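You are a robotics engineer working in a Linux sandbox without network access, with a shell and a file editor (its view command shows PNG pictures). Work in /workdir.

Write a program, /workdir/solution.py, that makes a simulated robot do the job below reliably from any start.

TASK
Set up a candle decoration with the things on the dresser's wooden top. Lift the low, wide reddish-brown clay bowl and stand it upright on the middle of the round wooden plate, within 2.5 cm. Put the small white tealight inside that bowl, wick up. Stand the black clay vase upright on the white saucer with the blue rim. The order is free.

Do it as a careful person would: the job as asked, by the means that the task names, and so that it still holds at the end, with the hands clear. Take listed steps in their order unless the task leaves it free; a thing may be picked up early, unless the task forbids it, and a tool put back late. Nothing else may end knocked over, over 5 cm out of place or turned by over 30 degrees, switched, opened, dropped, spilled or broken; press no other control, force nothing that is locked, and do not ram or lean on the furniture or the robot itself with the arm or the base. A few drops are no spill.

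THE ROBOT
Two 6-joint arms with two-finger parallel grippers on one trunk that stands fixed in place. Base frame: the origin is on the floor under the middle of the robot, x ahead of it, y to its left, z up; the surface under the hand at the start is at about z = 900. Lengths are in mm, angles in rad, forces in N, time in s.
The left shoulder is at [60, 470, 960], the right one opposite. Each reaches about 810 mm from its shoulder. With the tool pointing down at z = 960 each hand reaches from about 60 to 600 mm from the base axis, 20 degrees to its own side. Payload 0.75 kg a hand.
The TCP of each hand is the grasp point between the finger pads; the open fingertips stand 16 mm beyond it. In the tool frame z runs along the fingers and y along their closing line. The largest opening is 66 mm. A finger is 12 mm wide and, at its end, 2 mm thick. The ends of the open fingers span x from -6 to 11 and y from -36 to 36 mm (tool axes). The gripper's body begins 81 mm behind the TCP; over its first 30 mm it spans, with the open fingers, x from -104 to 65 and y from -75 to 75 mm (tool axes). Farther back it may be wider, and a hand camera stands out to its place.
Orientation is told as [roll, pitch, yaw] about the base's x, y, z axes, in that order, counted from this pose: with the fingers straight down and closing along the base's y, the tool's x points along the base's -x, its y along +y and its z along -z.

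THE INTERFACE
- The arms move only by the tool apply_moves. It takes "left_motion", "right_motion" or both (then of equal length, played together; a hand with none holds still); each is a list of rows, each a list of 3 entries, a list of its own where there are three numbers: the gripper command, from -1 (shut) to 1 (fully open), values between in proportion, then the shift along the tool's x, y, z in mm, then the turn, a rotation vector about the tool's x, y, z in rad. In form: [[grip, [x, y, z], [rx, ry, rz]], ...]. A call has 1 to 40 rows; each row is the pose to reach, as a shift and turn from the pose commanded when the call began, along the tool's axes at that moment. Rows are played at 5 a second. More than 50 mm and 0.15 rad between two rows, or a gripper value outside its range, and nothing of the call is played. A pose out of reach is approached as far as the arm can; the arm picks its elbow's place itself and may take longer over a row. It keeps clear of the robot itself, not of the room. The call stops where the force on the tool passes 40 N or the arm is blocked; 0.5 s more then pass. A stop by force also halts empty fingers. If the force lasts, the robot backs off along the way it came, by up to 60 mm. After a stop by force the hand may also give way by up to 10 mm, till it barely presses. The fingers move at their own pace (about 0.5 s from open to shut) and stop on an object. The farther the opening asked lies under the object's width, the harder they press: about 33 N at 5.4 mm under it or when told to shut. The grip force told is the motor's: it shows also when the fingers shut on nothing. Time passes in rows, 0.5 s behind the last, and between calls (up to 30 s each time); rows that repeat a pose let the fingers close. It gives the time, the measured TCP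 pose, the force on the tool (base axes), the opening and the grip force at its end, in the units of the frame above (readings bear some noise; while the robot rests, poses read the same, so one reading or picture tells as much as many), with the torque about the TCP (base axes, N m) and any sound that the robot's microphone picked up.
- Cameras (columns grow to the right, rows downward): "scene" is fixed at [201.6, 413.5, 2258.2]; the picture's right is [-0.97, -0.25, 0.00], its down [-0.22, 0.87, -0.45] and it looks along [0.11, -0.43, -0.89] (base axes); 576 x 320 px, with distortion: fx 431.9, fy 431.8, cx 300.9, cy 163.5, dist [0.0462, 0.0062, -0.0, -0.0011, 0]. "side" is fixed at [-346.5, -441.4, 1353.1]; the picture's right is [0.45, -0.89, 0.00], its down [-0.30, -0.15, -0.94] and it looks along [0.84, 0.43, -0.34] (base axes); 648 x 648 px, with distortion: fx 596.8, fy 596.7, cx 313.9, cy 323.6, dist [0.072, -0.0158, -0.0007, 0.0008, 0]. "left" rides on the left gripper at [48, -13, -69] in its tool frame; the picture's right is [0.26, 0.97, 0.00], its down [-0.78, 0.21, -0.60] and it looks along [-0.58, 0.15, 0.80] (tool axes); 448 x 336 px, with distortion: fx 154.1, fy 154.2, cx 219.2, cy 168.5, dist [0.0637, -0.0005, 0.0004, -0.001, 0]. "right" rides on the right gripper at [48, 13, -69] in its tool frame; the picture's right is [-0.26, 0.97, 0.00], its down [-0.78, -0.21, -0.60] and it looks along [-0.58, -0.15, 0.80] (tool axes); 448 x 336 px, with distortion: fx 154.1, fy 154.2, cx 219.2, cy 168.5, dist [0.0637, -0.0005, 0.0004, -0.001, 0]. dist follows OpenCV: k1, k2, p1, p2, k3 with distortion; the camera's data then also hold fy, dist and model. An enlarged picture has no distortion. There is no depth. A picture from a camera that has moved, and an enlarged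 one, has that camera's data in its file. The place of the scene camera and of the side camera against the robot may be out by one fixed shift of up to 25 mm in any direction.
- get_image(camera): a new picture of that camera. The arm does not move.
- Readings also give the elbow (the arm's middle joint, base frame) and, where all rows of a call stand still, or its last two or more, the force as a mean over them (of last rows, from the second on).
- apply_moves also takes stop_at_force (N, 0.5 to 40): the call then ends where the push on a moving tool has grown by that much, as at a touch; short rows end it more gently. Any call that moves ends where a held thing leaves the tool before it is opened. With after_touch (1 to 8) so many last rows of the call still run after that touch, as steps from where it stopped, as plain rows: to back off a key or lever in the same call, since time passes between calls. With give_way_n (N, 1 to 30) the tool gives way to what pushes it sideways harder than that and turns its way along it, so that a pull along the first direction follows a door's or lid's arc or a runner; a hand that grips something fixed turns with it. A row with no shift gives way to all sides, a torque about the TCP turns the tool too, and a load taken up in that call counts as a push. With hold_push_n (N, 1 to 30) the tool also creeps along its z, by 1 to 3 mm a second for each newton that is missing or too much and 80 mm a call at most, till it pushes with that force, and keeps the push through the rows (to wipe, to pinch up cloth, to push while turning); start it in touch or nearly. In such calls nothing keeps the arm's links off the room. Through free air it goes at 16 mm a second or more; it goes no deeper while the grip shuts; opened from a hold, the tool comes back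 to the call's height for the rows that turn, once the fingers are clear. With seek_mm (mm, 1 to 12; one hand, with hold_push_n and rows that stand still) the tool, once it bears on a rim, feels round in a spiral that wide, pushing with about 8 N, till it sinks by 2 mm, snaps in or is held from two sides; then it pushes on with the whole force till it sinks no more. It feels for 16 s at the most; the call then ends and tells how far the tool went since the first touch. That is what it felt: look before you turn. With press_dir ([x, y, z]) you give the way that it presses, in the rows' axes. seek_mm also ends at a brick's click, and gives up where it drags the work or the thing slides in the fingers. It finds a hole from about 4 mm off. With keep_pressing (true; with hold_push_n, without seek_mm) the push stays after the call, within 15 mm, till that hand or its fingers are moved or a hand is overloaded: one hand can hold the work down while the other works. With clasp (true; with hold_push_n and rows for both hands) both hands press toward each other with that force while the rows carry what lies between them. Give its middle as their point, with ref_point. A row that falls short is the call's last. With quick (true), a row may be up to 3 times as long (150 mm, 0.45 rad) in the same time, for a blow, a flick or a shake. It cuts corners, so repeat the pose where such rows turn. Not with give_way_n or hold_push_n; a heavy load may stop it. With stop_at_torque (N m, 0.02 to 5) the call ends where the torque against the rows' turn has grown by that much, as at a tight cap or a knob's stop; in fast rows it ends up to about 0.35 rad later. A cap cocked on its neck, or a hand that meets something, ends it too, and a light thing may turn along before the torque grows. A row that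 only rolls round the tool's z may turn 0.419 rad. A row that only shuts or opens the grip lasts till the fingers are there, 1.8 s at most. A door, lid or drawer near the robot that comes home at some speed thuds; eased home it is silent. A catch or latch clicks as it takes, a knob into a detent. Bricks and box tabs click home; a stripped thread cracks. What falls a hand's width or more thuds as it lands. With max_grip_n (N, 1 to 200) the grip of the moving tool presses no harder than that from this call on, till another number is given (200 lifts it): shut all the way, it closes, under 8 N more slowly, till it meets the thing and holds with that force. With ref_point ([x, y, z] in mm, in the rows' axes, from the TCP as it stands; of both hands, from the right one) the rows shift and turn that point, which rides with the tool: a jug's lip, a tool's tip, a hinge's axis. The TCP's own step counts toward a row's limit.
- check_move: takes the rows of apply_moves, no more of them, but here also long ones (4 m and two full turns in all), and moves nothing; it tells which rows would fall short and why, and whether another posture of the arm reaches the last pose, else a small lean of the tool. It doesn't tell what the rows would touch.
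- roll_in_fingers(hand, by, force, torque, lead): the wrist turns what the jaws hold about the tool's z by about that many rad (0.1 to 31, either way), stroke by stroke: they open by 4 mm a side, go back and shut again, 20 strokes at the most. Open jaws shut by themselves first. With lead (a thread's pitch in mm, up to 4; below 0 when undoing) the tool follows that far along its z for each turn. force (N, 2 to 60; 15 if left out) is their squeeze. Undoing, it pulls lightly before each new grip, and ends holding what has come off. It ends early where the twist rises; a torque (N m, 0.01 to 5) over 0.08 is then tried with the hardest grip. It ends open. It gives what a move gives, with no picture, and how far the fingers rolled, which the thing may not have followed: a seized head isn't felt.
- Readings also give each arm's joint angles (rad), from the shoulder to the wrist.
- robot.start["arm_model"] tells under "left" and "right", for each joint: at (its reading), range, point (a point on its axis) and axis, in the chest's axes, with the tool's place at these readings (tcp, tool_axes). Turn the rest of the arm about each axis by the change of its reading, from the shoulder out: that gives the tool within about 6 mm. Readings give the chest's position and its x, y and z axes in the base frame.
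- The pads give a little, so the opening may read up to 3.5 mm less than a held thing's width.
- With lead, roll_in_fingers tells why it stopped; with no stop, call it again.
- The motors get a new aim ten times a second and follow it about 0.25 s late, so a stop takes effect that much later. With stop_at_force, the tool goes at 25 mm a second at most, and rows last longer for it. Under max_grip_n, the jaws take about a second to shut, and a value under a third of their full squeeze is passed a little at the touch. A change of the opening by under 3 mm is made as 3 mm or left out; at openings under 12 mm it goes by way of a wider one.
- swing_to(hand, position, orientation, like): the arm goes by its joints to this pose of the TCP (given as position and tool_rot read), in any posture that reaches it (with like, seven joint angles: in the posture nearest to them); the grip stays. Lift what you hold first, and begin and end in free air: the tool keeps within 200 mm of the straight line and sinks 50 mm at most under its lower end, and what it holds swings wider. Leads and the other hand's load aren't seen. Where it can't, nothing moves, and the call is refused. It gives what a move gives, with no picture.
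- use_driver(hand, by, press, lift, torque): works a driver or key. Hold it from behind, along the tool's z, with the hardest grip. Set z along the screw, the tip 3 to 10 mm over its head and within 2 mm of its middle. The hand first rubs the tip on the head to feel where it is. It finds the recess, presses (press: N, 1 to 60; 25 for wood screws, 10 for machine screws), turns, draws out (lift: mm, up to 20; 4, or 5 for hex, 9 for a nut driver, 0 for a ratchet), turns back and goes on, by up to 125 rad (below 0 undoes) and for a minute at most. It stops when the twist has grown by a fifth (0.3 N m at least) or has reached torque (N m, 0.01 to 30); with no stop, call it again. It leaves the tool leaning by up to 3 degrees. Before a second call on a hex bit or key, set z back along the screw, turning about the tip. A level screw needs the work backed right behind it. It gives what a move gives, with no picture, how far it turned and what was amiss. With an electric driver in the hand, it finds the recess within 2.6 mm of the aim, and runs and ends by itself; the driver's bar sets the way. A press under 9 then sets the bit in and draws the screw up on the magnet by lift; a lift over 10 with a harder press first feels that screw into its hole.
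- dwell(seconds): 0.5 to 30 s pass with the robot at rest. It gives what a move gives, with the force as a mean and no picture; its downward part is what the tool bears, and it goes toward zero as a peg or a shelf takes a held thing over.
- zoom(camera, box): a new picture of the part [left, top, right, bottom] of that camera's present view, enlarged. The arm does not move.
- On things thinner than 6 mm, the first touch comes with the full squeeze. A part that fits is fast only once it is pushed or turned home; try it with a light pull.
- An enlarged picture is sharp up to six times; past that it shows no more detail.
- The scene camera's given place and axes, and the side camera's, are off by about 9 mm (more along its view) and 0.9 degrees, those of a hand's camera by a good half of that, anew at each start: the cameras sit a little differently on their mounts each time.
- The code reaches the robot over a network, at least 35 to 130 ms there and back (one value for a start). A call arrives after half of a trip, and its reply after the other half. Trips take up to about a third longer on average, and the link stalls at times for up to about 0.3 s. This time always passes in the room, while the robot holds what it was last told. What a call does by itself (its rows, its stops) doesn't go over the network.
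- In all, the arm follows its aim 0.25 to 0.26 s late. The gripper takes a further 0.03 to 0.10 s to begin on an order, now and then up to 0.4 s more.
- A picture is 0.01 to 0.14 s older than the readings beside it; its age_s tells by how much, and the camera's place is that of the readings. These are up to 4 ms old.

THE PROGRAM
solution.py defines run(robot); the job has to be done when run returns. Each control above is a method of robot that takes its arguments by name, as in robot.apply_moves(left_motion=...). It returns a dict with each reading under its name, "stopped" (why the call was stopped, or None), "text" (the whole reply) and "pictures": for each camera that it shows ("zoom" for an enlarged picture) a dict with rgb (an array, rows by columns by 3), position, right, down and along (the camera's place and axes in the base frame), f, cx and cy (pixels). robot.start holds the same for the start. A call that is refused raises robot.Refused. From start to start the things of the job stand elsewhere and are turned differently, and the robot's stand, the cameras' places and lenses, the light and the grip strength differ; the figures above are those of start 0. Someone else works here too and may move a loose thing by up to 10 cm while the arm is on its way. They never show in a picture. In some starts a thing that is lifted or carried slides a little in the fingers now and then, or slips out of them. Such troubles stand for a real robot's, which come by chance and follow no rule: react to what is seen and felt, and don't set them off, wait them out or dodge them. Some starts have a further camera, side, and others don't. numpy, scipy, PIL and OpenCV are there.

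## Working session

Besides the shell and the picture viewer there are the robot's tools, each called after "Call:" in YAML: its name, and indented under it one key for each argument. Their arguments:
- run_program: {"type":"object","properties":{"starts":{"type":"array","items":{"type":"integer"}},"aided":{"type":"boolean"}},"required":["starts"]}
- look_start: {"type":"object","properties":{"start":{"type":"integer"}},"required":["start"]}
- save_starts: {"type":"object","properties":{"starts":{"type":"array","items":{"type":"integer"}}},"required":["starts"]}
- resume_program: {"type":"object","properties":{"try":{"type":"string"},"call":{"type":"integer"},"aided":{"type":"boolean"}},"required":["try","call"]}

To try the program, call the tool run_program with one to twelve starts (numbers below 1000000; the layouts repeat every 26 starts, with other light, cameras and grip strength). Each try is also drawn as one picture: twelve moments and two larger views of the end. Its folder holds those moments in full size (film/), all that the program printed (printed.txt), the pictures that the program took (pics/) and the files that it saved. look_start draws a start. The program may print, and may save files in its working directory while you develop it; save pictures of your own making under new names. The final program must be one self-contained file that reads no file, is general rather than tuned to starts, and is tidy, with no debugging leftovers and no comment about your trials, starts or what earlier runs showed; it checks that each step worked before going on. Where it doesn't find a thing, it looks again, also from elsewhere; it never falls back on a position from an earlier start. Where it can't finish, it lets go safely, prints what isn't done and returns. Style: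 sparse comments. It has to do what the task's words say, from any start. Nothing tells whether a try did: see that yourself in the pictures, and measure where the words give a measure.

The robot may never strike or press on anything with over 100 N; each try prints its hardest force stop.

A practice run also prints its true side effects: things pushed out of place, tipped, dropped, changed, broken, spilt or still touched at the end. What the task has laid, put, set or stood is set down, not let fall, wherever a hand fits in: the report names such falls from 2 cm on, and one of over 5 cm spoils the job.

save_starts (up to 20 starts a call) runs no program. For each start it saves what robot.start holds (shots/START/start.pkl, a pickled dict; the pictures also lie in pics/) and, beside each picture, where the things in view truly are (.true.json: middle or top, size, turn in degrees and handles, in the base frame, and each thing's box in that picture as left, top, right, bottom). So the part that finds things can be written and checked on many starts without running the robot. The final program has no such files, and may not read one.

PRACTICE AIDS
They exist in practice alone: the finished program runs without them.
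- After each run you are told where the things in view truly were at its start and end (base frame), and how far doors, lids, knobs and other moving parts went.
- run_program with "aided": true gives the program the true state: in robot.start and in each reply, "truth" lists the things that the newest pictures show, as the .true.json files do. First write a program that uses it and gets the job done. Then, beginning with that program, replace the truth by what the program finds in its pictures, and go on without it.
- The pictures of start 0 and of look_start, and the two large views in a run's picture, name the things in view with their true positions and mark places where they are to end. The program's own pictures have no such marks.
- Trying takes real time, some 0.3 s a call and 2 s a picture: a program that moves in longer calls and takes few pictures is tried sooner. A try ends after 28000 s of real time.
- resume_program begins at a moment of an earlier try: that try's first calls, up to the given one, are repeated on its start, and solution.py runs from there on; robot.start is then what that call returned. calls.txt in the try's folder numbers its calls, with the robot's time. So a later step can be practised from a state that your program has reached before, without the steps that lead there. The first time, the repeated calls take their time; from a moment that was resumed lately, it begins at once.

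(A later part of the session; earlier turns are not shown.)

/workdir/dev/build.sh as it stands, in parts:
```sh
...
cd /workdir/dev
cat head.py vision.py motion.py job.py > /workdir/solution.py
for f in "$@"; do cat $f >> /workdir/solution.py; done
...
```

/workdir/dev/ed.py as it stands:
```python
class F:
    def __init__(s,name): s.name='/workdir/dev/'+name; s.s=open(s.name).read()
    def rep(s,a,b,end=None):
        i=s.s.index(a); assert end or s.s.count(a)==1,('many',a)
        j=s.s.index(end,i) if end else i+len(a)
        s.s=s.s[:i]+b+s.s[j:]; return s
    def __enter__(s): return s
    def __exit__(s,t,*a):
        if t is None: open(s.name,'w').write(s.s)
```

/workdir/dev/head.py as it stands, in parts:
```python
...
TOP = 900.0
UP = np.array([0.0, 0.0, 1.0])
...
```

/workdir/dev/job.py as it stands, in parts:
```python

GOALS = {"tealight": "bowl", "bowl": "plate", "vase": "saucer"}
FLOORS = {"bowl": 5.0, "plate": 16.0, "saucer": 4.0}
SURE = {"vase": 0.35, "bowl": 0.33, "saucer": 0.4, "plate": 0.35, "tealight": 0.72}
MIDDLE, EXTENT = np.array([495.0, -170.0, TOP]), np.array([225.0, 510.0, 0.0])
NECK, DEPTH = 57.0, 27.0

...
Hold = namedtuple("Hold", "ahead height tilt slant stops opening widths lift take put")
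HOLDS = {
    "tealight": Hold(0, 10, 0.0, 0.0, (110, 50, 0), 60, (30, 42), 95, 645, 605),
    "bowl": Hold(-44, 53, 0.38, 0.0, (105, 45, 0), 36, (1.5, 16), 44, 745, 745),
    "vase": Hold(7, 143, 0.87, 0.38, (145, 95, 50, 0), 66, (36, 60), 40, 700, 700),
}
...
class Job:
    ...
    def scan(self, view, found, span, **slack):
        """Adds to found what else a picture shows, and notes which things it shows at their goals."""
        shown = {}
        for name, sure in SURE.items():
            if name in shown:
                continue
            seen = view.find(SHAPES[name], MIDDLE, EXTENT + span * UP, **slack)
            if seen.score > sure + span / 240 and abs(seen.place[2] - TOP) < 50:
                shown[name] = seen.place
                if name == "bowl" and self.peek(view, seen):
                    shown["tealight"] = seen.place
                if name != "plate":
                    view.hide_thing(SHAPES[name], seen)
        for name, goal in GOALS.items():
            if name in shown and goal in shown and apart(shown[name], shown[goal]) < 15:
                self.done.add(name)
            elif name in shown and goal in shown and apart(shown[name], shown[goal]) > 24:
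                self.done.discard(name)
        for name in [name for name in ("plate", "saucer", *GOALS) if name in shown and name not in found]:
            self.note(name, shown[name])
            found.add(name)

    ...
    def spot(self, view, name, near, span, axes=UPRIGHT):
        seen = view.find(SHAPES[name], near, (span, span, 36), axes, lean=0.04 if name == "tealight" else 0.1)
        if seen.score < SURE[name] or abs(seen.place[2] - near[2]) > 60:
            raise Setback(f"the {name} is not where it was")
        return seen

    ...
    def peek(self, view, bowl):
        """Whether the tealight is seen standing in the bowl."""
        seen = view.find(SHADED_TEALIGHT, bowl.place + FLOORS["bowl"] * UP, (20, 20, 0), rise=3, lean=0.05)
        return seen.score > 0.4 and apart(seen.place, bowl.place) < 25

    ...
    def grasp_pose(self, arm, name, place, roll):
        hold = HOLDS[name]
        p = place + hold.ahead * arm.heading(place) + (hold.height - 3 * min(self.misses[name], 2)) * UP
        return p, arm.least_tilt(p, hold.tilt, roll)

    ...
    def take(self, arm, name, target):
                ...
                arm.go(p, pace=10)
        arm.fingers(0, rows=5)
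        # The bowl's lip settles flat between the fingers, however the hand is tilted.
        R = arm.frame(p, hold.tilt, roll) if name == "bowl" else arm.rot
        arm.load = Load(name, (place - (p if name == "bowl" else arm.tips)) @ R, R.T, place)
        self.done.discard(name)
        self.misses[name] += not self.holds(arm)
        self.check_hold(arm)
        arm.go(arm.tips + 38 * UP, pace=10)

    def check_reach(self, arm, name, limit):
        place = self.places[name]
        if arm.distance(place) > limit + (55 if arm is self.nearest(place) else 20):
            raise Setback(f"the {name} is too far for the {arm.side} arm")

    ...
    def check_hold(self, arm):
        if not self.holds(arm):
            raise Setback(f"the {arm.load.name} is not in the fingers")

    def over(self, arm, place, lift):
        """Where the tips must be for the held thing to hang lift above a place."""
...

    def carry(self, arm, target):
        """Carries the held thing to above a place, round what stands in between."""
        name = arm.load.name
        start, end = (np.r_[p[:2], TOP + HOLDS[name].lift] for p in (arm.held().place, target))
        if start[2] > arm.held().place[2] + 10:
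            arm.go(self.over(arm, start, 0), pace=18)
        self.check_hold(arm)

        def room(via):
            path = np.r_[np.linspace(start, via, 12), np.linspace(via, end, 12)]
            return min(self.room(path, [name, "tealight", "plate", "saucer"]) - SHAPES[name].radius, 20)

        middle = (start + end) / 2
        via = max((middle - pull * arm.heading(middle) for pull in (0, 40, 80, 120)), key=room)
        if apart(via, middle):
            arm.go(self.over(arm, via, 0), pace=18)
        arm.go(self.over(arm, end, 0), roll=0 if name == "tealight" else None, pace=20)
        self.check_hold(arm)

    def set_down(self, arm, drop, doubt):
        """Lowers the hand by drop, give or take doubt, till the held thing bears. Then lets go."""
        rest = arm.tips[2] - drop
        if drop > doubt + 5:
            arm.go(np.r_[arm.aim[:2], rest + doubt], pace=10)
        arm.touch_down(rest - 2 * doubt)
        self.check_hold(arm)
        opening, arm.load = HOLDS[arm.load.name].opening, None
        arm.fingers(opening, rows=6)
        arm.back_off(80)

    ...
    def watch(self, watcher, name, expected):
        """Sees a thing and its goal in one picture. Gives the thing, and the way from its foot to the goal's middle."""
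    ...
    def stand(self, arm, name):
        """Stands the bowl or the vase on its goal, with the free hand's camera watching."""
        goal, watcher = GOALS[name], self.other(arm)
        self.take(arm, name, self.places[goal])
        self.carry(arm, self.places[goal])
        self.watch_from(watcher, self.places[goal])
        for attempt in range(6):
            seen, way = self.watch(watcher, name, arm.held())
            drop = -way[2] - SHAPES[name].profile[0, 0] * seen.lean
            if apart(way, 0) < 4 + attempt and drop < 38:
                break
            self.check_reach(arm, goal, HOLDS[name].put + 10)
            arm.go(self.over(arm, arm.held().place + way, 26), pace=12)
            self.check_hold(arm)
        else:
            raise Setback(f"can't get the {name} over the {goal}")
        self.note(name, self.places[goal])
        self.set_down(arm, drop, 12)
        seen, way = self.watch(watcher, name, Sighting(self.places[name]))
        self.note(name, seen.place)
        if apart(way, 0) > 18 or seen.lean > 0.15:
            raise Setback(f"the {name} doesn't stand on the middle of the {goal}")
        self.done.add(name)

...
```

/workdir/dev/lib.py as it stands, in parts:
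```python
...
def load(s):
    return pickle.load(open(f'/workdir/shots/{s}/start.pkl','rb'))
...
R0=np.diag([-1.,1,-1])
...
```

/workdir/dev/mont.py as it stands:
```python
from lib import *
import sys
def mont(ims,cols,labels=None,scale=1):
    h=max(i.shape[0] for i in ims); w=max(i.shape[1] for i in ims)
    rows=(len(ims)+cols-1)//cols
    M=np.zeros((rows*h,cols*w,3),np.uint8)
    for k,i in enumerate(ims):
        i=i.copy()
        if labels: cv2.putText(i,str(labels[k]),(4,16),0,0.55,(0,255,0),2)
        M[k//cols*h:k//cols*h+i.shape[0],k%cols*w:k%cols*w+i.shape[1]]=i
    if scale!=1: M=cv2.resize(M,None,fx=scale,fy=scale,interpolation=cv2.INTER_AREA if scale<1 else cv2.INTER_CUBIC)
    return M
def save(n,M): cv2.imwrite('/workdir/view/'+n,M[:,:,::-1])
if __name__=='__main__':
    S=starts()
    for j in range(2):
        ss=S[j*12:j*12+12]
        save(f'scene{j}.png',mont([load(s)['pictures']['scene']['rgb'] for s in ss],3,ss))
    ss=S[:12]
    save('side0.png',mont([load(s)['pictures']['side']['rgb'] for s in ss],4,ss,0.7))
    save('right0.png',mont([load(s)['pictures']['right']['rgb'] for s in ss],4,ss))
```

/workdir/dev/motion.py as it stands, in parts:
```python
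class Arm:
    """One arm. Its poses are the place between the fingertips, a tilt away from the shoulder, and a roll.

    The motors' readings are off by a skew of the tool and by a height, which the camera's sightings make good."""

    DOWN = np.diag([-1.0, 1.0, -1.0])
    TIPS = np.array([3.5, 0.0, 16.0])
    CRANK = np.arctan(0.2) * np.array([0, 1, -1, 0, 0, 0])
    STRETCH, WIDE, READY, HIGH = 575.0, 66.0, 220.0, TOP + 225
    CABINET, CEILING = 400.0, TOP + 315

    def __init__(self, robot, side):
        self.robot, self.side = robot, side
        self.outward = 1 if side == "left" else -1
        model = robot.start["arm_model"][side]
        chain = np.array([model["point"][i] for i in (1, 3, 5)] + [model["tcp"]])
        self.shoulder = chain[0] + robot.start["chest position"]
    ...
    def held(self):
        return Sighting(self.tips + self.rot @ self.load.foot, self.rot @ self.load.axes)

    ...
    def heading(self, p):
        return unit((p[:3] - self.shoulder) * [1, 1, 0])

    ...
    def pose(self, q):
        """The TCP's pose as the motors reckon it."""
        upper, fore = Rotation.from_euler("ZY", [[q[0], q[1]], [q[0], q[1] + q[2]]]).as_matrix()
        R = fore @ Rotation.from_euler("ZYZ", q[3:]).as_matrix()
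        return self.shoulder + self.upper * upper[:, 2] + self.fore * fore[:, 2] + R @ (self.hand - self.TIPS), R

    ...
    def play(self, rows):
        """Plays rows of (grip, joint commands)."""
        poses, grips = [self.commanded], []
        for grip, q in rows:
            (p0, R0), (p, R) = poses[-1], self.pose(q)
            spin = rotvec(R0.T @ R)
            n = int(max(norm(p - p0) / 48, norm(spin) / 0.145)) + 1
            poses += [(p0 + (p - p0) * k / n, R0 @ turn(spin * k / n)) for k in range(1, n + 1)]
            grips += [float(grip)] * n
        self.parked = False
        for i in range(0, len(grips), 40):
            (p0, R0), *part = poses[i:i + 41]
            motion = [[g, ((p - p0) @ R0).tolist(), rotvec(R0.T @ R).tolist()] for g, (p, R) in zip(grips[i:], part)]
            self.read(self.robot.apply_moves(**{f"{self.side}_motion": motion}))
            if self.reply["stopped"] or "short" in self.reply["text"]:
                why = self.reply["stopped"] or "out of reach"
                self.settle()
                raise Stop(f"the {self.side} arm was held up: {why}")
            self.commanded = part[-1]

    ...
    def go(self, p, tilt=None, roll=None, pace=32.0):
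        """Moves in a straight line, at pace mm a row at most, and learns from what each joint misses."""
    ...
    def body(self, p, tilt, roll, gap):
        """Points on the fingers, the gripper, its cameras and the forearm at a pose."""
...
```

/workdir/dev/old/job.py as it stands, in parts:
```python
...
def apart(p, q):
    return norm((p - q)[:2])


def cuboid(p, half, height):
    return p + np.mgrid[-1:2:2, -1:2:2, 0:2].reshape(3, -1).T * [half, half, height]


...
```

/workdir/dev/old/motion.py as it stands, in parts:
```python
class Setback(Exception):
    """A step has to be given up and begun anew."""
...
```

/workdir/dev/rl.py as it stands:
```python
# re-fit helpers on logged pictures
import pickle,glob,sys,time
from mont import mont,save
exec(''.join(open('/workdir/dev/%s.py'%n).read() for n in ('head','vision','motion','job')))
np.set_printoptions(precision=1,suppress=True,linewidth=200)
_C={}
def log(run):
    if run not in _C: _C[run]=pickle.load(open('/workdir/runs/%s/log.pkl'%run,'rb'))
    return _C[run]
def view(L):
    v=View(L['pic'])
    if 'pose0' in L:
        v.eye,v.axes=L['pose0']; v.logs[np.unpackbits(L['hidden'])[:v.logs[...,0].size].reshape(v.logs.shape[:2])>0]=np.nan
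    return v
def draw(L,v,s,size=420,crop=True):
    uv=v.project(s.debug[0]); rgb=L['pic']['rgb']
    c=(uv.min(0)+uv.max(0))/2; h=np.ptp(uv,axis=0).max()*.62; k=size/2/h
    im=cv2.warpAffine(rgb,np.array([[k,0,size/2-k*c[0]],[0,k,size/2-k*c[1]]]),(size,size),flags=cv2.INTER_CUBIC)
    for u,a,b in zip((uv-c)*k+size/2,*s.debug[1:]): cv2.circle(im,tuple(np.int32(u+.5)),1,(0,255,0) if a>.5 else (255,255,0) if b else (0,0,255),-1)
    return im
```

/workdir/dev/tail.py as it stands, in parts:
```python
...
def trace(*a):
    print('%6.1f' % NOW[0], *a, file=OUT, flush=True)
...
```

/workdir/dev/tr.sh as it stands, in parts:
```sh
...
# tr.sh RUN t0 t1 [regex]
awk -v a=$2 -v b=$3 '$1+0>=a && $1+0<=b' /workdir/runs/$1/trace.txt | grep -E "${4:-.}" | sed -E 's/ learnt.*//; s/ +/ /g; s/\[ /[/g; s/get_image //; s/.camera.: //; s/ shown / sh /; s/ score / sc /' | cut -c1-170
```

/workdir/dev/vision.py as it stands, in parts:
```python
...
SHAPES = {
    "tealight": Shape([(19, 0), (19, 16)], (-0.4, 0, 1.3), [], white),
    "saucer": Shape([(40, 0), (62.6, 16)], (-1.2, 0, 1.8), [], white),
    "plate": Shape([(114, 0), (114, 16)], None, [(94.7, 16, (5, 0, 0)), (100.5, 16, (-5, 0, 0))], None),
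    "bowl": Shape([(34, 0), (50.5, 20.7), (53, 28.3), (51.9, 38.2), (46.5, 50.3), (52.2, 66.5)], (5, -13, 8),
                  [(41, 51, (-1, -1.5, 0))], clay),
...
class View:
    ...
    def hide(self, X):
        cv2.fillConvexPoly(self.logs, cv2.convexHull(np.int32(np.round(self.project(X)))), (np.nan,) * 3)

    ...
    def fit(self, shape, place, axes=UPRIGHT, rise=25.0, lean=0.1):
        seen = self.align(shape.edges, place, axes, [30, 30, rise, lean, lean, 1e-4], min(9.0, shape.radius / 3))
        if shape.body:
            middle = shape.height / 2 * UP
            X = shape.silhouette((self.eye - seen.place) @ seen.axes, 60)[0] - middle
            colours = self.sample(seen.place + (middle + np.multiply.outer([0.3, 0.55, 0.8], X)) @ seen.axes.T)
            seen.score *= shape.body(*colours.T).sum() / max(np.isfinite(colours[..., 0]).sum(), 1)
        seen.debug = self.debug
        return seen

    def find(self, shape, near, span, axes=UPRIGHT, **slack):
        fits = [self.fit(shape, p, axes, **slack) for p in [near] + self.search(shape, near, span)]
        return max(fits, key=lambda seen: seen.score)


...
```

```bash
cd /workdir/dev; python - <<'E'
from ed import F
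with F('motion.py') as f:
    f.rep("    STRETCH, WIDE,","    ENDS = np.array([3.0, 3.0, 3.0, 3.0, 2.15, 3.0])\n    STRETCH, WIDE,")
    f.rep("(p0, R0), (p, R) = poses[-1], self.pose(q)","(p0, R0), (p, R) = poses[-1], self.pose(np.minimum(q, self.ENDS))")
with F('vision.py') as f:
    f.rep("            seen.score *= shape.body(*colours.T).sum() / max(np.isfinite(colours[..., 0]).sum(), 1)",
          "            seen.score *= min(1.4 * shape.body(*colours.T).sum() / max(np.isfinite(colours[..., 0]).sum(), 1), 1)")
with F('job.py') as f:
    f.rep('"bowl": 0.33,','"bowl": 0.4,')
    f.rep("seen.score > 0.4 and apart","seen.score > 0.55 and apart")
    f.rep("NECK, DEPTH = 57.0, 27.0","NECK, DEPTH, STRIDE = 57.0, 27.0, 35.0")
    f.rep("Hold(0, 10, 0.0,","Hold(0, 8.5, 0.0,")
    f.rep("(1.5, 16), 44,","(1.5, 16), 38,")
    f.rep("(36, 60), 40,","(36, 62), 24,")
    f.rep("(hold.height - 3 * min(self.misses[name], 2))","(hold.height - 2.5 * min(self.misses[name], 2))")
    f.rep("        arm.go(arm.tips + 38 * UP, pace=10)\n","        self.shift(arm, arm.tips + min(hold.lift + 4, 38) * UP, pace=10)\n")
    f.rep('    def carry(self, arm, target):','''    def astride(self, p):
        """Whether the vase, stood at p, would have the saucer under it."""
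        return apart(p, self.places["saucer"]) < SHAPES["saucer"].radius + SHAPES["vase"].profile[0, 0] + 5

    def shift(self, arm, p, **how):
        """Moves the hand with its load. A vase that slides toward its wider mouth is stood down for a new grip."""
        gap = arm.gap
        arm.go(p, **how)
        self.check_hold(arm)
        if arm.load.name == "vase" and arm.gap > gap + 2 and not self.astride(arm.held().place):
            arm.go(arm.aim + 6 * UP, pace=8)
            self.set_down(arm, 6, 16)
            raise Setback("the vase slid in the fingers")

    def carry(self, arm, target):
        """Carries the held thing to above a place, round what stands in between.

        The vase goes in short strides, since it would tip if dragged, and stops short of the saucer."""
        name = arm.load.name
        start, end = (np.r_[p[:2], TOP + HOLDS[name].lift] for p in (arm.held().place, target))
        if start[2] > arm.held().place[2] + 10:
            self.shift(arm, self.over(arm, start, 0), pace=18)

        def room(via):
            path = np.r_[np.linspace(start, via, 12), np.linspace(via, end, 12)] - HOLDS[name].lift * UP
            ignore = [name, "tealight", "saucer"] + {"tealight": ["plate", "bowl"], "bowl": ["plate"], "vase": []}[name]
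            return min(self.room(path, ignore) - SHAPES[name].radius, 20)

        middle = (start + end) / 2
        via = max((middle - pull * arm.heading(middle) for pull in (0, 40, 80, 120)), key=room)
        corners = [start, via, end] if apart(via, middle) else [start, end]
        for a, b in zip(corners, corners[1:]):
            for p in np.linspace(a, b, int(apart(a, b) / STRIDE) * (name == "vase") + 2)[1:]:
                if name == "vase" and self.astride(target) and apart(p, target) < 110:
                    return
                self.shift(arm, self.over(arm, p, 0), roll=0 if name == "tealight" else None, pace=20)

''','    def set_down(self')
    f.rep('''        for attempt in range(6):
            seen, way = self.watch(watcher, name, arm.held())''','''        for attempt in range(16):
            seen, way = self.watch(watcher, name, arm.held())
            drop, aside = -way[2] - SHAPES[name].profile[0, 0] * seen.lean, apart(way, 0)
            if aside < 4 + attempt / 3 and drop < 38:
                break
            self.check_reach(arm, goal, HOLDS[name].put + 10)
            way[:2] *= min(1, STRIDE / aside) * (drop > SHAPES[goal].height - FLOORS[goal] + 6)
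            self.shift(arm, arm.aim + np.r_[way[:2], 24 - drop] + (arm.tips - arm.aim), pace=14)
''','''        else:
            raise Setback(f"can't get the {name} over the {goal}")''')
    f.rep("arm.aim + np.r_[way[:2], 24 - drop] + (arm.tips - arm.aim)","arm.tips + np.r_[way[:2], 24 - drop]")
E
python - <<'E'
from rl import *
# local tealight searches: true score, and best false one with the true tealight hidden
T=[];Fs=[]
for f in sorted(glob.glob('/workdir/runs/01[2-5]*/log.pkl')):
    run=f.split('/')[-2]
    for i,L in enumerate(log(run)):
        if L['cam']!='scene' and len(L['seen'])==1 and L['seen'][0][0]=='tealight' and not L['load']:
            v=view(L); p=L['seen'][0][1]; s=v.find(SHAPES['tealight'],p,(140,140,36),lean=.04); T.append((round(float(s.score),2),run,i))
            v.hide(cuboid(s.place,22,16)); s=v.find(SHAPES['tealight'],p,(140,140,36),lean=.04); Fs.append((round(float(s.score),2),run,i))
    _C.clear() if '_C' in globals() else None
print(len(T),sorted(T)[:5]); print(sorted(Fs)[::-1][:5])
E
python mock.py 2>&1 | cut -c1-200
```

```text
58 [(0.78, '014_start9', 4), (0.8, '014_start0', 5), (0.84, '015_start17', 26), (0.85, '015_start11', 14), (0.86, '015_start17', 25)]
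[(0.8, '015_start35', 6), (0.7, '015_start35', 7), (0.68, '015_start5', 3), (0.64, '014_start0', 4), (0.63, '015_start35', 3)]
0 3 [0, 1, 2] 211s 26p put_d-rt put_i-lt stand-rb stand-rv | -press=-7(take-rb)
1 3 [0, 1, 2] 159s 23p put_i-lt stand-lb stand-rv | -leanb=-15(take-lb)
2 3 [0, 1, 2] 167s 23p put_i-lt stand-lb stand-rv | cab=16(take-lb l tips [ 497.  250. 1028.] pt [ 500.  249. 1279.] cabx 515) -leant=-12(take-lt) -leanb=-16(take-lb)
3 3 [0, 2, 2] 196s 26p put_i-lt put_d-lb stand-rb stand-rv | -leant=-22(take-lt) -leanb=-10(take-rb)
4 3 [0, 1, 2] 159s 23p put_i-lt stand-lb stand-rv | 
5 3 [0, 1, 2] 212s 26p put_d-rt put_i-lt stand-rb stand-rv | -leant=-14(put_d-rt) -leanb=-14(take-rb)
6 3 [0, 1, 2] 162s 23p put_i-lt stand-rb stand-rv | 
7 3 [0, 1, 2] 162s 23p put_i-lt stand-lb stand-rv | -leanb=-16(take-lb)
8 3 [0, 1, 2] 172s 23p put_i-lt stand-rb stand-rv | -wrist=-600() -leant=-21(take-lt)
9 3 [0, 1, 2] 146s 23p put_i-rt stand-rb stand-rv | -leant=-23(take-rt)
10 3 [0, 1, 2] 208s 26p put_d-rt put_i-lt stand-rb stand-rv | -leanb=-14(take-rb)
11 3 [0, 4, 2] 202s 26p put_d-rt put_i-lt stand-rb stand-rv | -leant=-12(take-lt)
12 3 [0, 1, 2] 154s 23p put_i-lt stand-lb stand-rv | cab=19(take-lb l tips [ 445.  215. 1024.] pt [ 448.  213. 1275.] cabx 465) -leanb=-16(take-lb)
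13 3 [0, 1, 2] 169s 23p put_i-lt stand-rb stand-rv | -wrist=-604() -leanb=-11(take-rb)
14 3 [0, 1, 2] 154s 23p put_i-lt stand-lb stand-rv | -leanb=-12(take-lb)
15 3 [0, 1, 2] 161s 23p put_i-lt stand-lb stand-rv | -leant=-17(take-lt)
16 3 [0, 3, 2] 196s 26p put_d-rt put_i-lt stand-rb stand-rv | -leant=-16(take-lt)
17 3 [0, 1, 2] 202s 26p put_i-lt put_d-lb stand-rb stand-rv | cab=19(take-lb l tips [ 500.  220. 1025.] pt [ 496.  222. 1276.] cabx 515) -leanb=-13(take-rb)
19 3 [0, 1, 2] 161s 23p put_i-lt stand-rb stand-rv | 
20 3 [0, 1, 2] 167s 23p put_i-lt stand-rb stand-rv | -press=-7(take-rb) -leanb=-20(take-rb)
21 3 [0, 1, 2] 193s 26p put_i-lt put_d-lb stand-rb stand-rv | 
22 3 [0, 1, 2] 166s 23p put_i-lt stand-lb stand-rv | -wrist=-585() cab=17(take-lb l tips [ 452.  187. 1027.] pt [ 455.  185. 1278.] cabx 465) -leanb=-14(take-lb)
23 3 [0, 1, 2] 170s 23p put_i-lt stand-rb stand-rv | -leanb=-14(take-rb)
24 3 [0, 1, 2] 159s 23p put_i-lt stand-lb stand-rv | -leant=-13(take-lt) -leanb=-14(take-lb)
25 3 [0, 1, 2] 155s 23p put_i-lt stand-lb stand-rv | -leanb=-14(take-lb)
```

```bash
cd /workdir/dev; python - <<'E'
from rl import *
ims=[];labs=[]
for run,i,fp in [('014_start9',4,0),('014_start0',5,0),('015_start17',26,0),('015_start11',14,0),('015_start35',6,1),('015_start35',7,1),('015_start5',3,1),('014_start0',4,1)]:
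    L=log(run)[i]; v=view(L); s=v.find(SHAPES['tealight'],L['seen'][0][1],(140,140,36),lean=.04)
    if fp: v.hide(cuboid(s.place,22,16)); s=v.find(SHAPES['tealight'],L['seen'][0][1],(140,140,36),lean=.04)
    ims.append(draw(L,v,s,220)); labs.append('%s sh%.2f f%.2f z%d'%('FT'[1-fp],s.shown,s.fitting,s.place[2]))
save('a.png',mont(ims,4,labs))
E
```

```text
(no output)
```

View /workdir/view/a.png

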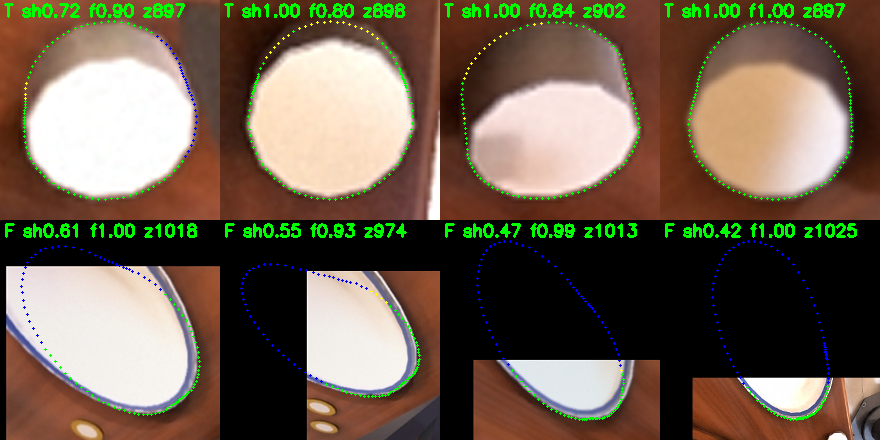

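```bash
cd /workdir/dev; python - <<'E'
from ed import F
with F('vision.py') as f:
    f.rep("        return max(fits, key=lambda seen: seen.score)","        for seen in fits:\n            seen.score *= abs(seen.place[2] - near[2]) < span[2] + 30\n        return max(fits, key=lambda seen: seen.score)")
with F('job.py') as f:
    f.rep(" and abs(seen.place[2] - TOP) < 50:",":")
    f.rep("if seen.score < SURE[name] or abs(seen.place[2] - near[2]) > 60:","if seen.score < 0.9 * SURE[name]:")
    f.rep('"tealight": 0.72}','"tealight": 0.7}')
    f.rep("seen = view.find(SHAPES[name], MIDDLE, EXTENT + span * UP, **slack)","seen = view.find(SHAPES[name], MIDDLE + 4 * UP, EXTENT + span * UP, **slack)")
E
./build.sh tail.py; python t_tail.py | tail -2; python mock.py 3 9 | cut -c1-150
cat > sum.sh <<'E'
#!/bin/bash
# sum.sh RUN : setbacks + outcome per start
for d in /workdir/runs/$1_start*; do echo "== ${d##*/}"; grep -E "SETBACK|Error" $d/trace.txt | sed -E 's/ +/ /g; s/the commanded pose.*//; s/arm was held up: stopped//' | cut -c1-110; grep SURVEYED $d/trace.txt | tail -1 | cut -c1-50; done
E
chmod +x sum.sh
```

```text
1063 /workdir/solution.py
aborted
end 24
3 3 [0, 2, 2] 196s 26p put_i-lt put_d-lb stand-rb stand-rv | -leant=-22(take-lt) -leanb=-10(take-rb)
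9 3 [0, 1, 2] 146s 23p put_i-rt stand-rb stand-rv | -leant=-23(take-rt)
```

Call:
run_program:
  starts: [35,11,17,13]
  aided: true

```text
start 35: the program ran to its end; ended at 153 s after 93 calls; force stops 0; side effects: none; picture: runs/017_start35/film.png
truly, at the start (base frame, mm): clay bowl middle [325.0, 73.0, 934.0], turned -134.0 degrees; wooden plate middle [553.0, -187.0, 908.0], turned 89.0 degrees; tealight middle [382.0, -241.0, 908.0], turned 108.0 degrees; clay bowl top [325.0, 73.0, 905.0], turned -134.0 degrees; black clay vase middle [475.0, -392.0, 993.0], turned -96.0 degrees; saucer middle [333.0, -398.0, 908.0], turned -93.0 degrees; radio volume knob middle [504.0, 399.0, 956.0], turned to 0.0 degrees (shut 0.0, open 270.0); radio tuning knob middle [497.0, 353.0, 956.0], turned to 0.0 degrees (shut 0.0, open 270.0); coffee cup middle [552.0, -390.0, 1345.0], turned -90.0 degrees; coin middle [370.0, -505.0, 901.0], turned -90.0 degrees; radio middle [562.0, 443.0, 996.0], turned -98.0 degrees; wine tumbler middle [556.0, 474.0, 1359.0], turned -72.0 degrees; wine tumbler middle [558.0, 567.0, 1359.0], turned -110.0 degrees; coin middle [390.0, -540.0, 901.0], turned -90.0 degrees; coin middle [370.0, -575.0, 901.0], turned -90.0 degrees; button tin lid middle [608.0, -500.0, 1024.0], turned to -0.0 degrees (shut 0.0, open 100.0)
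truly, at the end (base frame, mm): clay bowl middle [556.0, -189.0, 950.0], turned -175.0 degrees; wooden plate middle [553.0, -187.0, 908.0], turned 89.0 degrees; tealight middle [562.0, -182.0, 929.0], turned 107.0 degrees; clay bowl top [556.0, -189.0, 921.0], turned -175.0 degrees; black clay vase middle [324.0, -396.0, 997.0], turned -99.0 degrees; saucer middle [333.0, -398.0, 908.0], turned -93.0 degrees; coin middle [370.0, -505.0, 901.0], turned -90.0 degrees; coin middle [370.0, -575.0, 901.0], turned -90.0 degrees; coin middle [390.0, -540.0, 901.0], turned -90.0 degrees; coin middle [390.0, -610.0, 901.0], turned -90.0 degrees; radio volume knob middle [504.0, 399.0, 956.0], turned to 0.0 degrees (shut 0.0, open 270.0); radio tuning knob middle [497.0, 353.0, 956.0], turned to 0.0 degrees (shut 0.0, open 270.0); radio middle [562.0, 443.0, 996.0], turned -98.0 degrees; wine tumbler middle [556.0, 474.0, 1359.0], turned -72.0 degrees; coffee cup middle [552.0, -390.0, 1345.0], turned -90.0 degrees; felt polishing block middle [450.0, 215.0, 917.0], turned -90.0 degrees
truly, parts that move: radio volume knob turns from 0 (shut) to 270 (open) degrees: 0 at the start, 0 to 0 on the way, 0 at the end; radio tuning knob turns from 0 (shut) to 270 (open) degrees: 0 at the start, 0 to 0 on the way, 0 at the end; button tin lid turns from 0 (shut) to 100 (open) degrees: -0 at the start, -0 to -0 on the way, -0 at the end; dresser top drawer slides from 0 (shut) to 310 (open) mm: 0 at the start, 0 to 0 on the way, 0 at the end; coin tin lid turns from 0 (shut) to 100 (open) degrees: -0 at the start, -0 to -0 on the way, -0 at the end
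end 152.8

start 11: the program ran to its end; ended at 219 s after 119 calls; force stops 0; side effects: none; picture: runs/017_start11/film.png
truly, at the start (base frame, mm): clay bowl middle [325.0, 108.0, 934.0], turned -153.0 degrees; wooden plate middle [579.0, -92.0, 908.0], turned -112.0 degrees; tealight middle [317.0, -136.0, 908.0], turned -31.0 degrees; clay bowl top [325.0, 108.0, 905.0], turned -153.0 degrees; black clay vase middle [493.0, -479.0, 993.0], turned 87.0 degrees; saucer middle [366.0, -390.0, 908.0], turned 2.0 degrees; radio volume knob middle [504.0, 418.0, 956.0], turned to 0.0 degrees (shut 0.0, open 270.0); radio tuning knob middle [497.0, 372.0, 956.0], turned to 0.0 degrees (shut 0.0, open 270.0); coffee cup middle [552.0, -340.0, 1345.0], turned -90.0 degrees; radio middle [562.0, 462.0, 996.0], turned -98.0 degrees; wine tumbler middle [556.0, 524.0, 1359.0], turned -72.0 degrees; coin middle [370.0, -486.0, 901.0], turned -90.0 degrees; coffee cup middle [553.0, -456.0, 1345.0], turned -91.0 degrees; coin middle [390.0, -521.0, 901.0], turned -90.0 degrees; button tin lid middle [608.0, -450.0, 1024.0], turned to -0.0 degrees (shut 0.0, open 100.0); felt polishing block middle [450.0, 234.0, 917.0], turned -90.0 degrees
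truly, at the end (base frame, mm): clay bowl middle [582.0, -93.0, 950.0], turned -175.0 degrees; wooden plate middle [579.0, -92.0, 908.0], turned -112.0 degrees; tealight middle [582.0, -95.0, 929.0], turned -50.0 degrees; clay bowl top [582.0, -93.0, 921.0], turned -175.0 degrees; black clay vase middle [365.0, -384.0, 997.0], turned 106.0 degrees; saucer middle [366.0, -390.0, 908.0], turned 2.0 degrees; coin middle [370.0, -486.0, 901.0], turned -90.0 degrees; coin middle [370.0, -556.0, 901.0], turned -90.0 degrees; coin middle [390.0, -521.0, 901.0], turned -90.0 degrees; coin middle [390.0, -591.0, 901.0], turned -90.0 degrees; radio volume knob middle [504.0, 418.0, 956.0], turned to 0.0 degrees (shut 0.0, open 270.0); radio tuning knob middle [497.0, 372.0, 956.0], turned to 0.0 degrees (shut 0.0, open 270.0); radio middle [562.0, 462.0, 996.0], turned -98.0 degrees; coffee cup middle [553.0, -456.0, 1345.0], turned -91.0 degrees; felt polishing block middle [450.0, 234.0, 917.0], turned -90.0 degrees; coffee cup middle [552.0, -570.0, 1345.0], turned -90.0 degrees
truly, parts that move: radio volume knob turns from 0 (shut) to 270 (open) degrees: 0 at the start, 0 to 0 on the way, 0 at the end; radio tuning knob turns from 0 (shut) to 270 (open) degrees: 0 at the start, 0 to 0 on the way, 0 at the end; button tin lid turns from 0 (shut) to 100 (open) degrees: -0 at the start, -0 to -0 on the way, -0 at the end; dresser top drawer slides from 0 (shut) to 310 (open) mm: 0 at the start, 0 to 0 on the way, 0 at the end; dresser third drawer slides from 0 (shut) to 310 (open) mm: 0 at the start, 0 to 0 on the way, 0 at the end; coin tin lid turns from 0 (shut) to 100 (open) degrees: -0 at the start, -0 to -0 on the way, -0 at the end; sweet tin lid turns from 0 (shut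) to 100 (open) degrees: -0 at the start, -0 to -0 on the way, -0 at the end
end 219.0

start 17: the program ran to its end; ended at 222 s after 125 calls; force stops 0; side effects: none; picture: runs/017_start17/film.png
truly, at the start (base frame, mm): clay bowl middle [541.0, 196.0, 934.0], turned -72.0 degrees; wooden plate middle [630.0, -38.0, 908.0], turned 85.0 degrees; tealight middle [378.0, 92.0, 908.0], turned -68.0 degrees; clay bowl top [541.0, 196.0, 905.0], turned -72.0 degrees; black clay vase middle [539.0, -424.0, 993.0], turned 103.0 degrees; saucer middle [377.0, -167.0, 908.0], turned 5.0 degrees; radio volume knob middle [554.0, 568.0, 956.0], turned to 0.0 degrees (shut 0.0, open 270.0); radio middle [612.0, 612.0, 996.0], turned -98.0 degrees; radio tuning knob middle [547.0, 522.0, 956.0], turned to 0.0 degrees (shut 0.0, open 270.0); coin middle [420.0, -336.0, 901.0], turned -90.0 degrees; wine tumbler middle [608.0, 617.0, 1359.0], turned -110.0 degrees; wine tumbler middle [606.0, 810.0, 1359.0], turned -70.0 degrees; coin middle [440.0, -371.0, 901.0], turned -90.0 degrees; coin middle [420.0, -406.0, 901.0], turned -90.0 degrees; wine tumbler middle [606.0, 524.0, 1359.0], turned -72.0 degrees; felt polishing block middle [500.0, 384.0, 917.0], turned -90.0 degrees
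truly, at the end (base frame, mm): clay bowl middle [626.0, -35.0, 950.0], turned -83.0 degrees; wooden plate middle [630.0, -38.0, 908.0], turned 85.0 degrees; tealight middle [634.0, -42.0, 929.0], turned -67.0 degrees; clay bowl top [626.0, -35.0, 921.0], turned -83.0 degrees; black clay vase middle [371.0, -164.0, 997.0], turned 149.0 degrees; saucer middle [377.0, -167.0, 908.0], turned 5.0 degrees; coin middle [420.0, -406.0, 901.0], turned -90.0 degrees; coin middle [440.0, -441.0, 901.0], turned -90.0 degrees; coin middle [420.0, -336.0, 901.0], turned -90.0 degrees; coin middle [440.0, -371.0, 901.0], turned -90.0 degrees; felt polishing block middle [500.0, 384.0, 917.0], turned -90.0 degrees; radio tuning knob middle [547.0, 522.0, 956.0], turned to 0.0 degrees (shut 0.0, open 270.0); radio volume knob middle [554.0, 568.0, 956.0], turned to 0.0 degrees (shut 0.0, open 270.0)
truly, parts that move: radio volume knob turns from 0 (shut) to 270 (open) degrees: 0 at the start, 0 to 0 on the way, 0 at the end; radio tuning knob turns from 0 (shut) to 270 (open) degrees: 0 at the start, 0 to 0 on the way, 0 at the end; dresser top drawer slides from 0 (shut) to 310 (open) mm: 0 at the start, 0 to 0 on the way, 0 at the end; button tin lid turns from 0 (shut) to 100 (open) degrees: -0 at the start, -0 to -0 on the way, -0 at the end; coin tin lid turns from 0 (shut) to 100 (open) degrees: -0 at the start, -0 to -0 on the way, -0 at the end
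the left arm was held up: stopped in row 4 (left hand): the held thing left the tool; the commanded pose is now the measured one
end 222.0

start 13: the program ran to its end; ended at 179 s after 96 calls; force stops 0; side effects: none; picture: runs/017_start13/film.png
truly, at the start (base frame, mm): clay bowl middle [461.0, 102.0, 934.0], turned -1.0 degrees; wooden plate middle [510.0, -93.0, 908.0], turned -90.0 degrees; tealight middle [297.0, 109.0, 908.0], turned -64.0 degrees; clay bowl top [461.0, 102.0, 905.0], turned -1.0 degrees; black clay vase middle [495.0, -340.0, 993.0], turned -86.0 degrees; saucer middle [367.0, -293.0, 908.0], turned 9.0 degrees; coin middle [370.0, -393.0, 901.0], turned -90.0 degrees; coin middle [390.0, -428.0, 901.0], turned -90.0 degrees; coin middle [370.0, -463.0, 901.0], turned -90.0 degrees; spare mate gourd middle [548.0, -118.0, 1363.0], turned -90.0 degrees; spare mate gourd middle [545.0, -17.0, 1363.0], turned -89.0 degrees; felt polishing block middle [450.0, 327.0, 917.0], turned -90.0 degrees; coin middle [390.0, -498.0, 901.0], turned -90.0 degrees; clay jug middle [564.0, 105.0, 1394.0], turned -90.0 degrees; dresser top drawer middle [447.0, -60.0, 747.0], slid to 0.0 (shut 0.0, open 310.0); button tin lid middle [608.0, -500.0, 1024.0], turned to -0.0 degrees (shut 0.0, open 100.0)
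truly, at the end (base frame, mm): clay bowl middle [511.0, -95.0, 950.0], turned 4.0 degrees; wooden plate middle [510.0, -93.0, 908.0], turned -90.0 degrees; tealight middle [515.0, -104.0, 929.0], turned -51.0 degrees; clay bowl top [511.0, -95.0, 921.0], turned 4.0 degrees; black clay vase middle [357.0, -295.0, 997.0], turned -90.0 degrees; saucer middle [367.0, -293.0, 908.0], turned 9.0 degrees; coin middle [370.0, -463.0, 901.0], turned -90.0 degrees; coin middle [370.0, -393.0, 901.0], turned -90.0 degrees; coin middle [390.0, -498.0, 901.0], turned -90.0 degrees; coin middle [390.0, -428.0, 901.0], turned -90.0 degrees; radio tuning knob middle [497.0, 465.0, 956.0], turned to 0.0 degrees (shut 0.0, open 270.0); radio volume knob middle [504.0, 511.0, 956.0], turned to 0.0 degrees (shut 0.0, open 270.0); felt polishing block middle [450.0, 327.0, 917.0], turned -90.0 degrees; radio middle [562.0, 555.0, 996.0], turned -98.0 degrees; button tin lid middle [608.0, -500.0, 1024.0], turned to -0.0 degrees (shut 0.0, open 100.0)
truly, parts that move: dresser top drawer slides from 0 (shut) to 310 (open) mm: 0 at the start, 0 to 0 on the way, 0 at the end; button tin lid turns from 0 (shut) to 100 (open) degrees: -0 at the start, -0 to -0 on the way, -0 at the end; radio tuning knob turns from 0 (shut) to 270 (open) degrees: 0 at the start, 0 to 0 on the way, 0 at the end; radio volume knob turns from 0 (shut) to 270 (open) degrees: 0 at the start, 0 to 0 on the way, 0 at the end; dresser third drawer slides from 0 (shut) to 310 (open) mm: 0 at the start, 0 to 0 on the way, 0 at the end; coin tin lid turns from 0 (shut) to 100 (open) degrees: -0 at the start, -0 to -0 on the way, -0 at the end
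end 178.7
```

```bash
cd /workdir; grep -B7 -A1 SETBACK runs/017_start17/trace.txt | sed -E 's/ learnt.*//; s/ +/ /g' | cut -c1-130; for r in 13 35; do echo == $r; awk '/## stand .* vase/{p=1} p' runs/017_start$r/trace.txt | grep -vE " pic |seen (bowl|plate|teal)" | sed -E 's/ learnt.*//; s/ +/ /g; s/\[ /[/g; s/ shown.* score / sc /' | cut -c1-110 | awk '/fingers r 0 /{q=1} /## survey/{q=0} q' | grep -E "true|seen|touch|set_down|fingers" | tail -$([ $r = 13 ] && echo 30 || echo 13); done
```

```text
 84.2 true bowl [428.0, 105.0, 943.0] 21 [888.0, 999.0]
 84.2 true tealight [429.0, 103.0, 920.0] 21 [905.0, 935.0]
 84.2 go l [397.7 111.9 991. ] tilt 22 roll -90 w 463 miss [ 0.1 -1.4 0.1] F 18 gap 4.4
 84.2 ## set_down left 37.881188540013454 12
 86.0 true bowl [441.0, 91.0, 934.0] 0 [900.0, 967.0]
 86.0 true tealight [448.0, 84.0, 913.0] 0 [905.0, 921.0]
 86.0 TEXT stopped in row 4 (left hand): the held thing left the tool; the commanded pose is now the measured one
 86.8 SETBACK the left arm was held up: stopped in row 4 (left hand): the held thing left the tool; the commanded pose is now the 
 86.8 ## recover
== 13
 140.3 fingers r 0 -> 50.5 25.9 miss [-1. -1.1 -1.2]
 141.8 true vase [497.0, -343.0, 1015.0] 3 [920.0, 1111.0]
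 143.2 true vase [467.0, -333.0, 1015.0] 3 [920.0, 1111.0]
 151.2 seen vase [457.2 -352.1 932.5] lean [-4.9 0.2] sc 0.58 err [-8.8 -18.1 12.5]
 151.2 seen saucer [358.1 -302.8 906.5] lean [-3.1 -0.6] sc 1.00 err [-8.9 -9.8 6.5]
 152.2 true vase [467.0, -333.0, 1020.0] 3 [925.0, 1116.0]
 152.2 seen vase [457.5 -343.9 927.1] lean [-3.3 -0.4] sc 0.56 err [-9.5 -10.9 1.1]
 152.2 seen saucer [355.8 -292. 899.4] lean [-0. 0.1] sc 1.00 err [-11.2 1. -0.6]
 153.9 true vase [438.0, -319.0, 1024.0] 3 [929.0, 1119.0]
 153.9 seen vase [428.5 -326.9 931.6] lean [-1.9 -0.1] sc 0.68 err [-9.5 -7.9 2.6]
 153.9 seen saucer [356.2 -291.9 899.2] lean [-0. 0.2] sc 0.99 err [-10.8 1.1 -0.8]
 155.6 true vase [408.0, -306.0, 1019.0] 3 [924.0, 1115.0]
 155.6 seen vase [400.5 -314.1 927.4] lean [-2. -0.3] sc 0.74 err [-7.5 -8.1 3.4]
 155.6 seen saucer [357.1 -291.7 899.5] lean [0. 0.1] sc 0.92 err [-9.9 1.3 -0.5]
 157.3 true vase [376.0, -290.0, 1019.0] 3 [924.0, 1115.0]
 157.3 seen vase [368.6 -295.7 929.4] lean [-1.5 -0.2] sc 0.74 err [-7.4 -5.7 5.4]
 157.3 seen saucer [357.3 -290.9 900.1] lean [0.1 -0.1] sc 0.90 err [-9.7 2.1 0.1]
 158.6 true vase [366.0, -284.0, 1020.0] 3 [925.0, 1115.0]
 158.6 seen vase [358.2 -289.3 930.3] lean [-1.2 -0.4] sc 0.76 err [-6.8 -5.3 5.3]
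 158.6 seen saucer [357.3 -292.1 899.2] lean [-0.2 0.1] sc 0.89 err [-9.7 0.9 -0.8]
 158.6 ## set_down right 26.666208351484055 12
 159.9 true vase [363.0, -285.0, 1005.0] 3 [910.0, 1100.0]
 160.6 true vase [362.0, -286.0, 1001.0] 3 [905.0, 1096.0]
 161.4 true vase [363.0, -285.0, 1000.0] 3 [904.0, 1096.0]
 161.4 touch r [367.6 -277.4 1050.5] lowest 1021.0 F [-6. -3. -4.]
 163.6 true vase [362.0, -290.0, 997.0] 0 [904.0, 1090.0]
 163.6 fingers r 66 -> 63.6 0.9 miss [-0.1 0.5 -0.4]
 166.0 true vase [357.0, -295.0, 997.0] 0 [904.0, 1090.0]
 166.0 seen vase [349.1 -294.3 907.6] lean [1.4 -0. ] sc 0.96 err [-7.9 0.7 3.6]
 166.0 seen saucer [357.6 -290.2 900.4] lean [0.5 0.2] sc 0.89 err [-9.4 2.8 0.4]
== 35
 131.3 seen vase [337.2 -395.4 930.1] lean [-1.9 0.2] sc 0.94 err [6.2 -3.4 5.1]
 131.3 seen saucer [338.1 -393.4 900. ] lean [0.1 0.1] sc 0.79 err [5.1 4.6 0. ]
 131.3 ## set_down right 25.097716732986335 12
 132.6 true vase [330.0, -390.0, 1008.0] 2 [914.0, 1103.0]
 133.4 true vase [331.0, -390.0, 1003.0] 2 [908.0, 1098.0]
 134.2 true vase [331.0, -390.0, 1001.0] 3 [905.0, 1096.0]
 135.0 true vase [331.0, -389.0, 999.0] 3 [903.0, 1095.0]
 135.7 touch r [341.2 -384.2 1047.8] lowest 1020.7 F [-9. -1. -5.]
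 137.9 true vase [327.0, -394.0, 997.0] 0 [904.0, 1090.0]
 137.9 fingers r 66 -> 66.0 0.0 miss [0.1 -0.6 -0.6]
 140.3 true vase [324.0, -396.0, 997.0] 0 [904.0, 1090.0]
 140.3 seen vase [330.7 -395. 907. ] lean [0.1 0.1] sc 0.99 err [6.7 1. 3. ]
 140.3 seen saucer [338. -393.5 900. ] lean [0.2 0.2] sc 0.75 err [5. 4.5 0. ]
```

```bash
cd /workdir; for d in runs/01[457]_*; do awk '/## stand .* vase/{p=1} p&&/touch r/{q=1; print last; t=$0} /true vase/{last=$0; if(q) print} q&&/fingers r/{print} q&&/ go r/{print; q=0; p=0}' $d/trace.txt | sed -E 's/ tilt.* miss/ miss/; s/ F .*//; s/ +/ /g; s/\.0([],])/\1/g; s/true vase//; s/\[[0-9]+, [0-9]+\]//; s/^ ?[0-9.]+ //; s/\[ /[/g' | tr '\n' '|' | cut -c1-230; echo " ${d##*/}"; done; cd dev; python - <<'E'
from rl import *
ims=[];labs=[]
for run in ('017_start13','017_start35'):
    Ls=log(run); k=[i for i,L in enumerate(Ls) if L['cam']=='left' and L['seen'] and L['seen'][0][0]=='vase'][-2]
    ims.append(cv2.resize(Ls[k]['pic']['rgb'],None,fx=1.4,fy=1.4,interpolation=cv2.INTER_CUBIC)); labs.append(run)
save('a.png',mont(ims,2,labs))
E
```

```text
 [388, -297, 1000] 3 | [383, -296, 997] 0 |fingers r 66 -> 63.7 0.1 miss [-0.2 -1. -0.5]|go r [346.9 -319.6 1103.1] missed [1, 1, 7, -12, -3, 12] q [0.5, -0.47, 1.98, -0.02, 0.76, 0.04] None|
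 014_start0
 [329, -109, 998] 3 | [330, -114, 997] 0 |fingers r 66 -> 66.0 0.1 miss [-1.2 0. -1.9]| [327, -120, 997] 0 |go r [295.1 -144.7 1102.6] missed [-2, 9, 2, 11, -11, -7] q [0.95, -0.2, 1.8, -0.01, 0.69, -0.02] None|
 014_start20
 [404, -125, 999] 2 | [402, -130, 997] 0 |fingers r 66 -> 65.8 0.0 miss [-2.2 0.2 -1.6]|go r [368.1 -161.6 1105.6] missed [-2, 1, 8, 8, -4, -5] q [0.78, -0.1, 1.71, 0.01, 0.63, 0] None|
 014_start3
 014_start9
 [356, -192, 999] 3 | [358, -197, 997] 0 |fingers r 66 -> 66.0 0.1 miss [-0.6 0.2 -0.6]| [354, -201, 997] 0 |go r [318.4 -221.9 1102.6] missed [-1, 4, 8, 6, -5, -6] q [0.79, -0.34, 1.9, -0.06, 0.73, 0.04] None|
 015_start1
 015_start11
 015_start13
 [362, -131, 943] 90 |fingers r 36 -> 36.1 0.1 miss [1.3 -1.4 1.8]|go r [371.8 -257. 1021.2] missed [1, -2, 2, -1, -3, 2] q [0.61, -0.14, 1.93, -0.07, 0.72, 1.61] None|
 015_start17
 [419, -235, 998] 1 | [418, -237, 997] 0 |fingers r 66 -> 63.8 0.0 miss [-0.3 0.2 -1.2]|go r [374. -256.8 1101. ] missed [-5, 4, 5, 9, -3, -10] q [0.63, -0.29, 1.88, -0.08, 0.66, 0.04] None|
 015_start21
 015_start35
 [347, -284, 1002] 2 | [343, -283, 997] 0 |fingers r 66 -> 66.0 0.1 miss [0.2 -0.1 -0.5]|go r [303.1 -309.7 1104.2] missed [3, 0, 4, -9, 0, 9] q [0.57, -0.59, 2.03, 0.03, 0.82, -0.04] None|
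 015_start5
 [367, -284, 998] 3 | [364, -285, 997] 0 |fingers r 66 -> 66.0 0.0 miss [0.2 -0.3 -0.4]|go r [326.8 -309.3 1104.2] missed [7, 2, 5, -13, -3, 18] q [0.43, -0.51, 2, 0.23, 0.79, -0.17] None|
 015_start8
 [364, -380, 1001] 2 | [365, -384, 997] 0 |fingers r 66 -> 65.9 0.0 miss [-0.2 1.1 -0.3]|go r [314.2 -396.6 1104.3] missed [11, 1, 2, -12, -4, 20] q [0.23, -0.66, 2.05, 0.08, 0.92, -0.02] None|
 017_start11
 [363, -285, 1000] 3 | [362, -290, 997] 0 |fingers r 66 -> 63.6 0.9 miss [-0.1 0.5 -0.4]| [357, -295, 997] 0 |go r [316.7 -309.3 1103.9] missed [-2, 5, 8, 1, -5, 4] q [0.52, -0.55, 2.01, 0.08, 0.8, -0.04] None|
 017_start13
 [377, -162, 998] 2 | [374, -162, 997] 0 |fingers r 66 -> 63.8 0.1 miss [-0.7 -0.5 -1.2]| [371, -164, 997] 0 |go r [340.4 -192.6 1101.5] missed [-1, 7, 9, -12, -10, 15] q [0.8, -0.23, 1.82, -0.06, 0.67, 0.05] None|
 017_start17
 [331, -389, 999] 3 | [327, -394, 997] 0 |fingers r 66 -> 66.0 0.0 miss [0.1 -0.6 -0.6]| [324, -396, 997] 0 |go r [284.6 -401.5 1102.1] missed [3, 0, 7, -4, -1, 4] q [0.21, -0.77, 2.1, 0.12, 0.99, -0.01] None|
 017_start35
```

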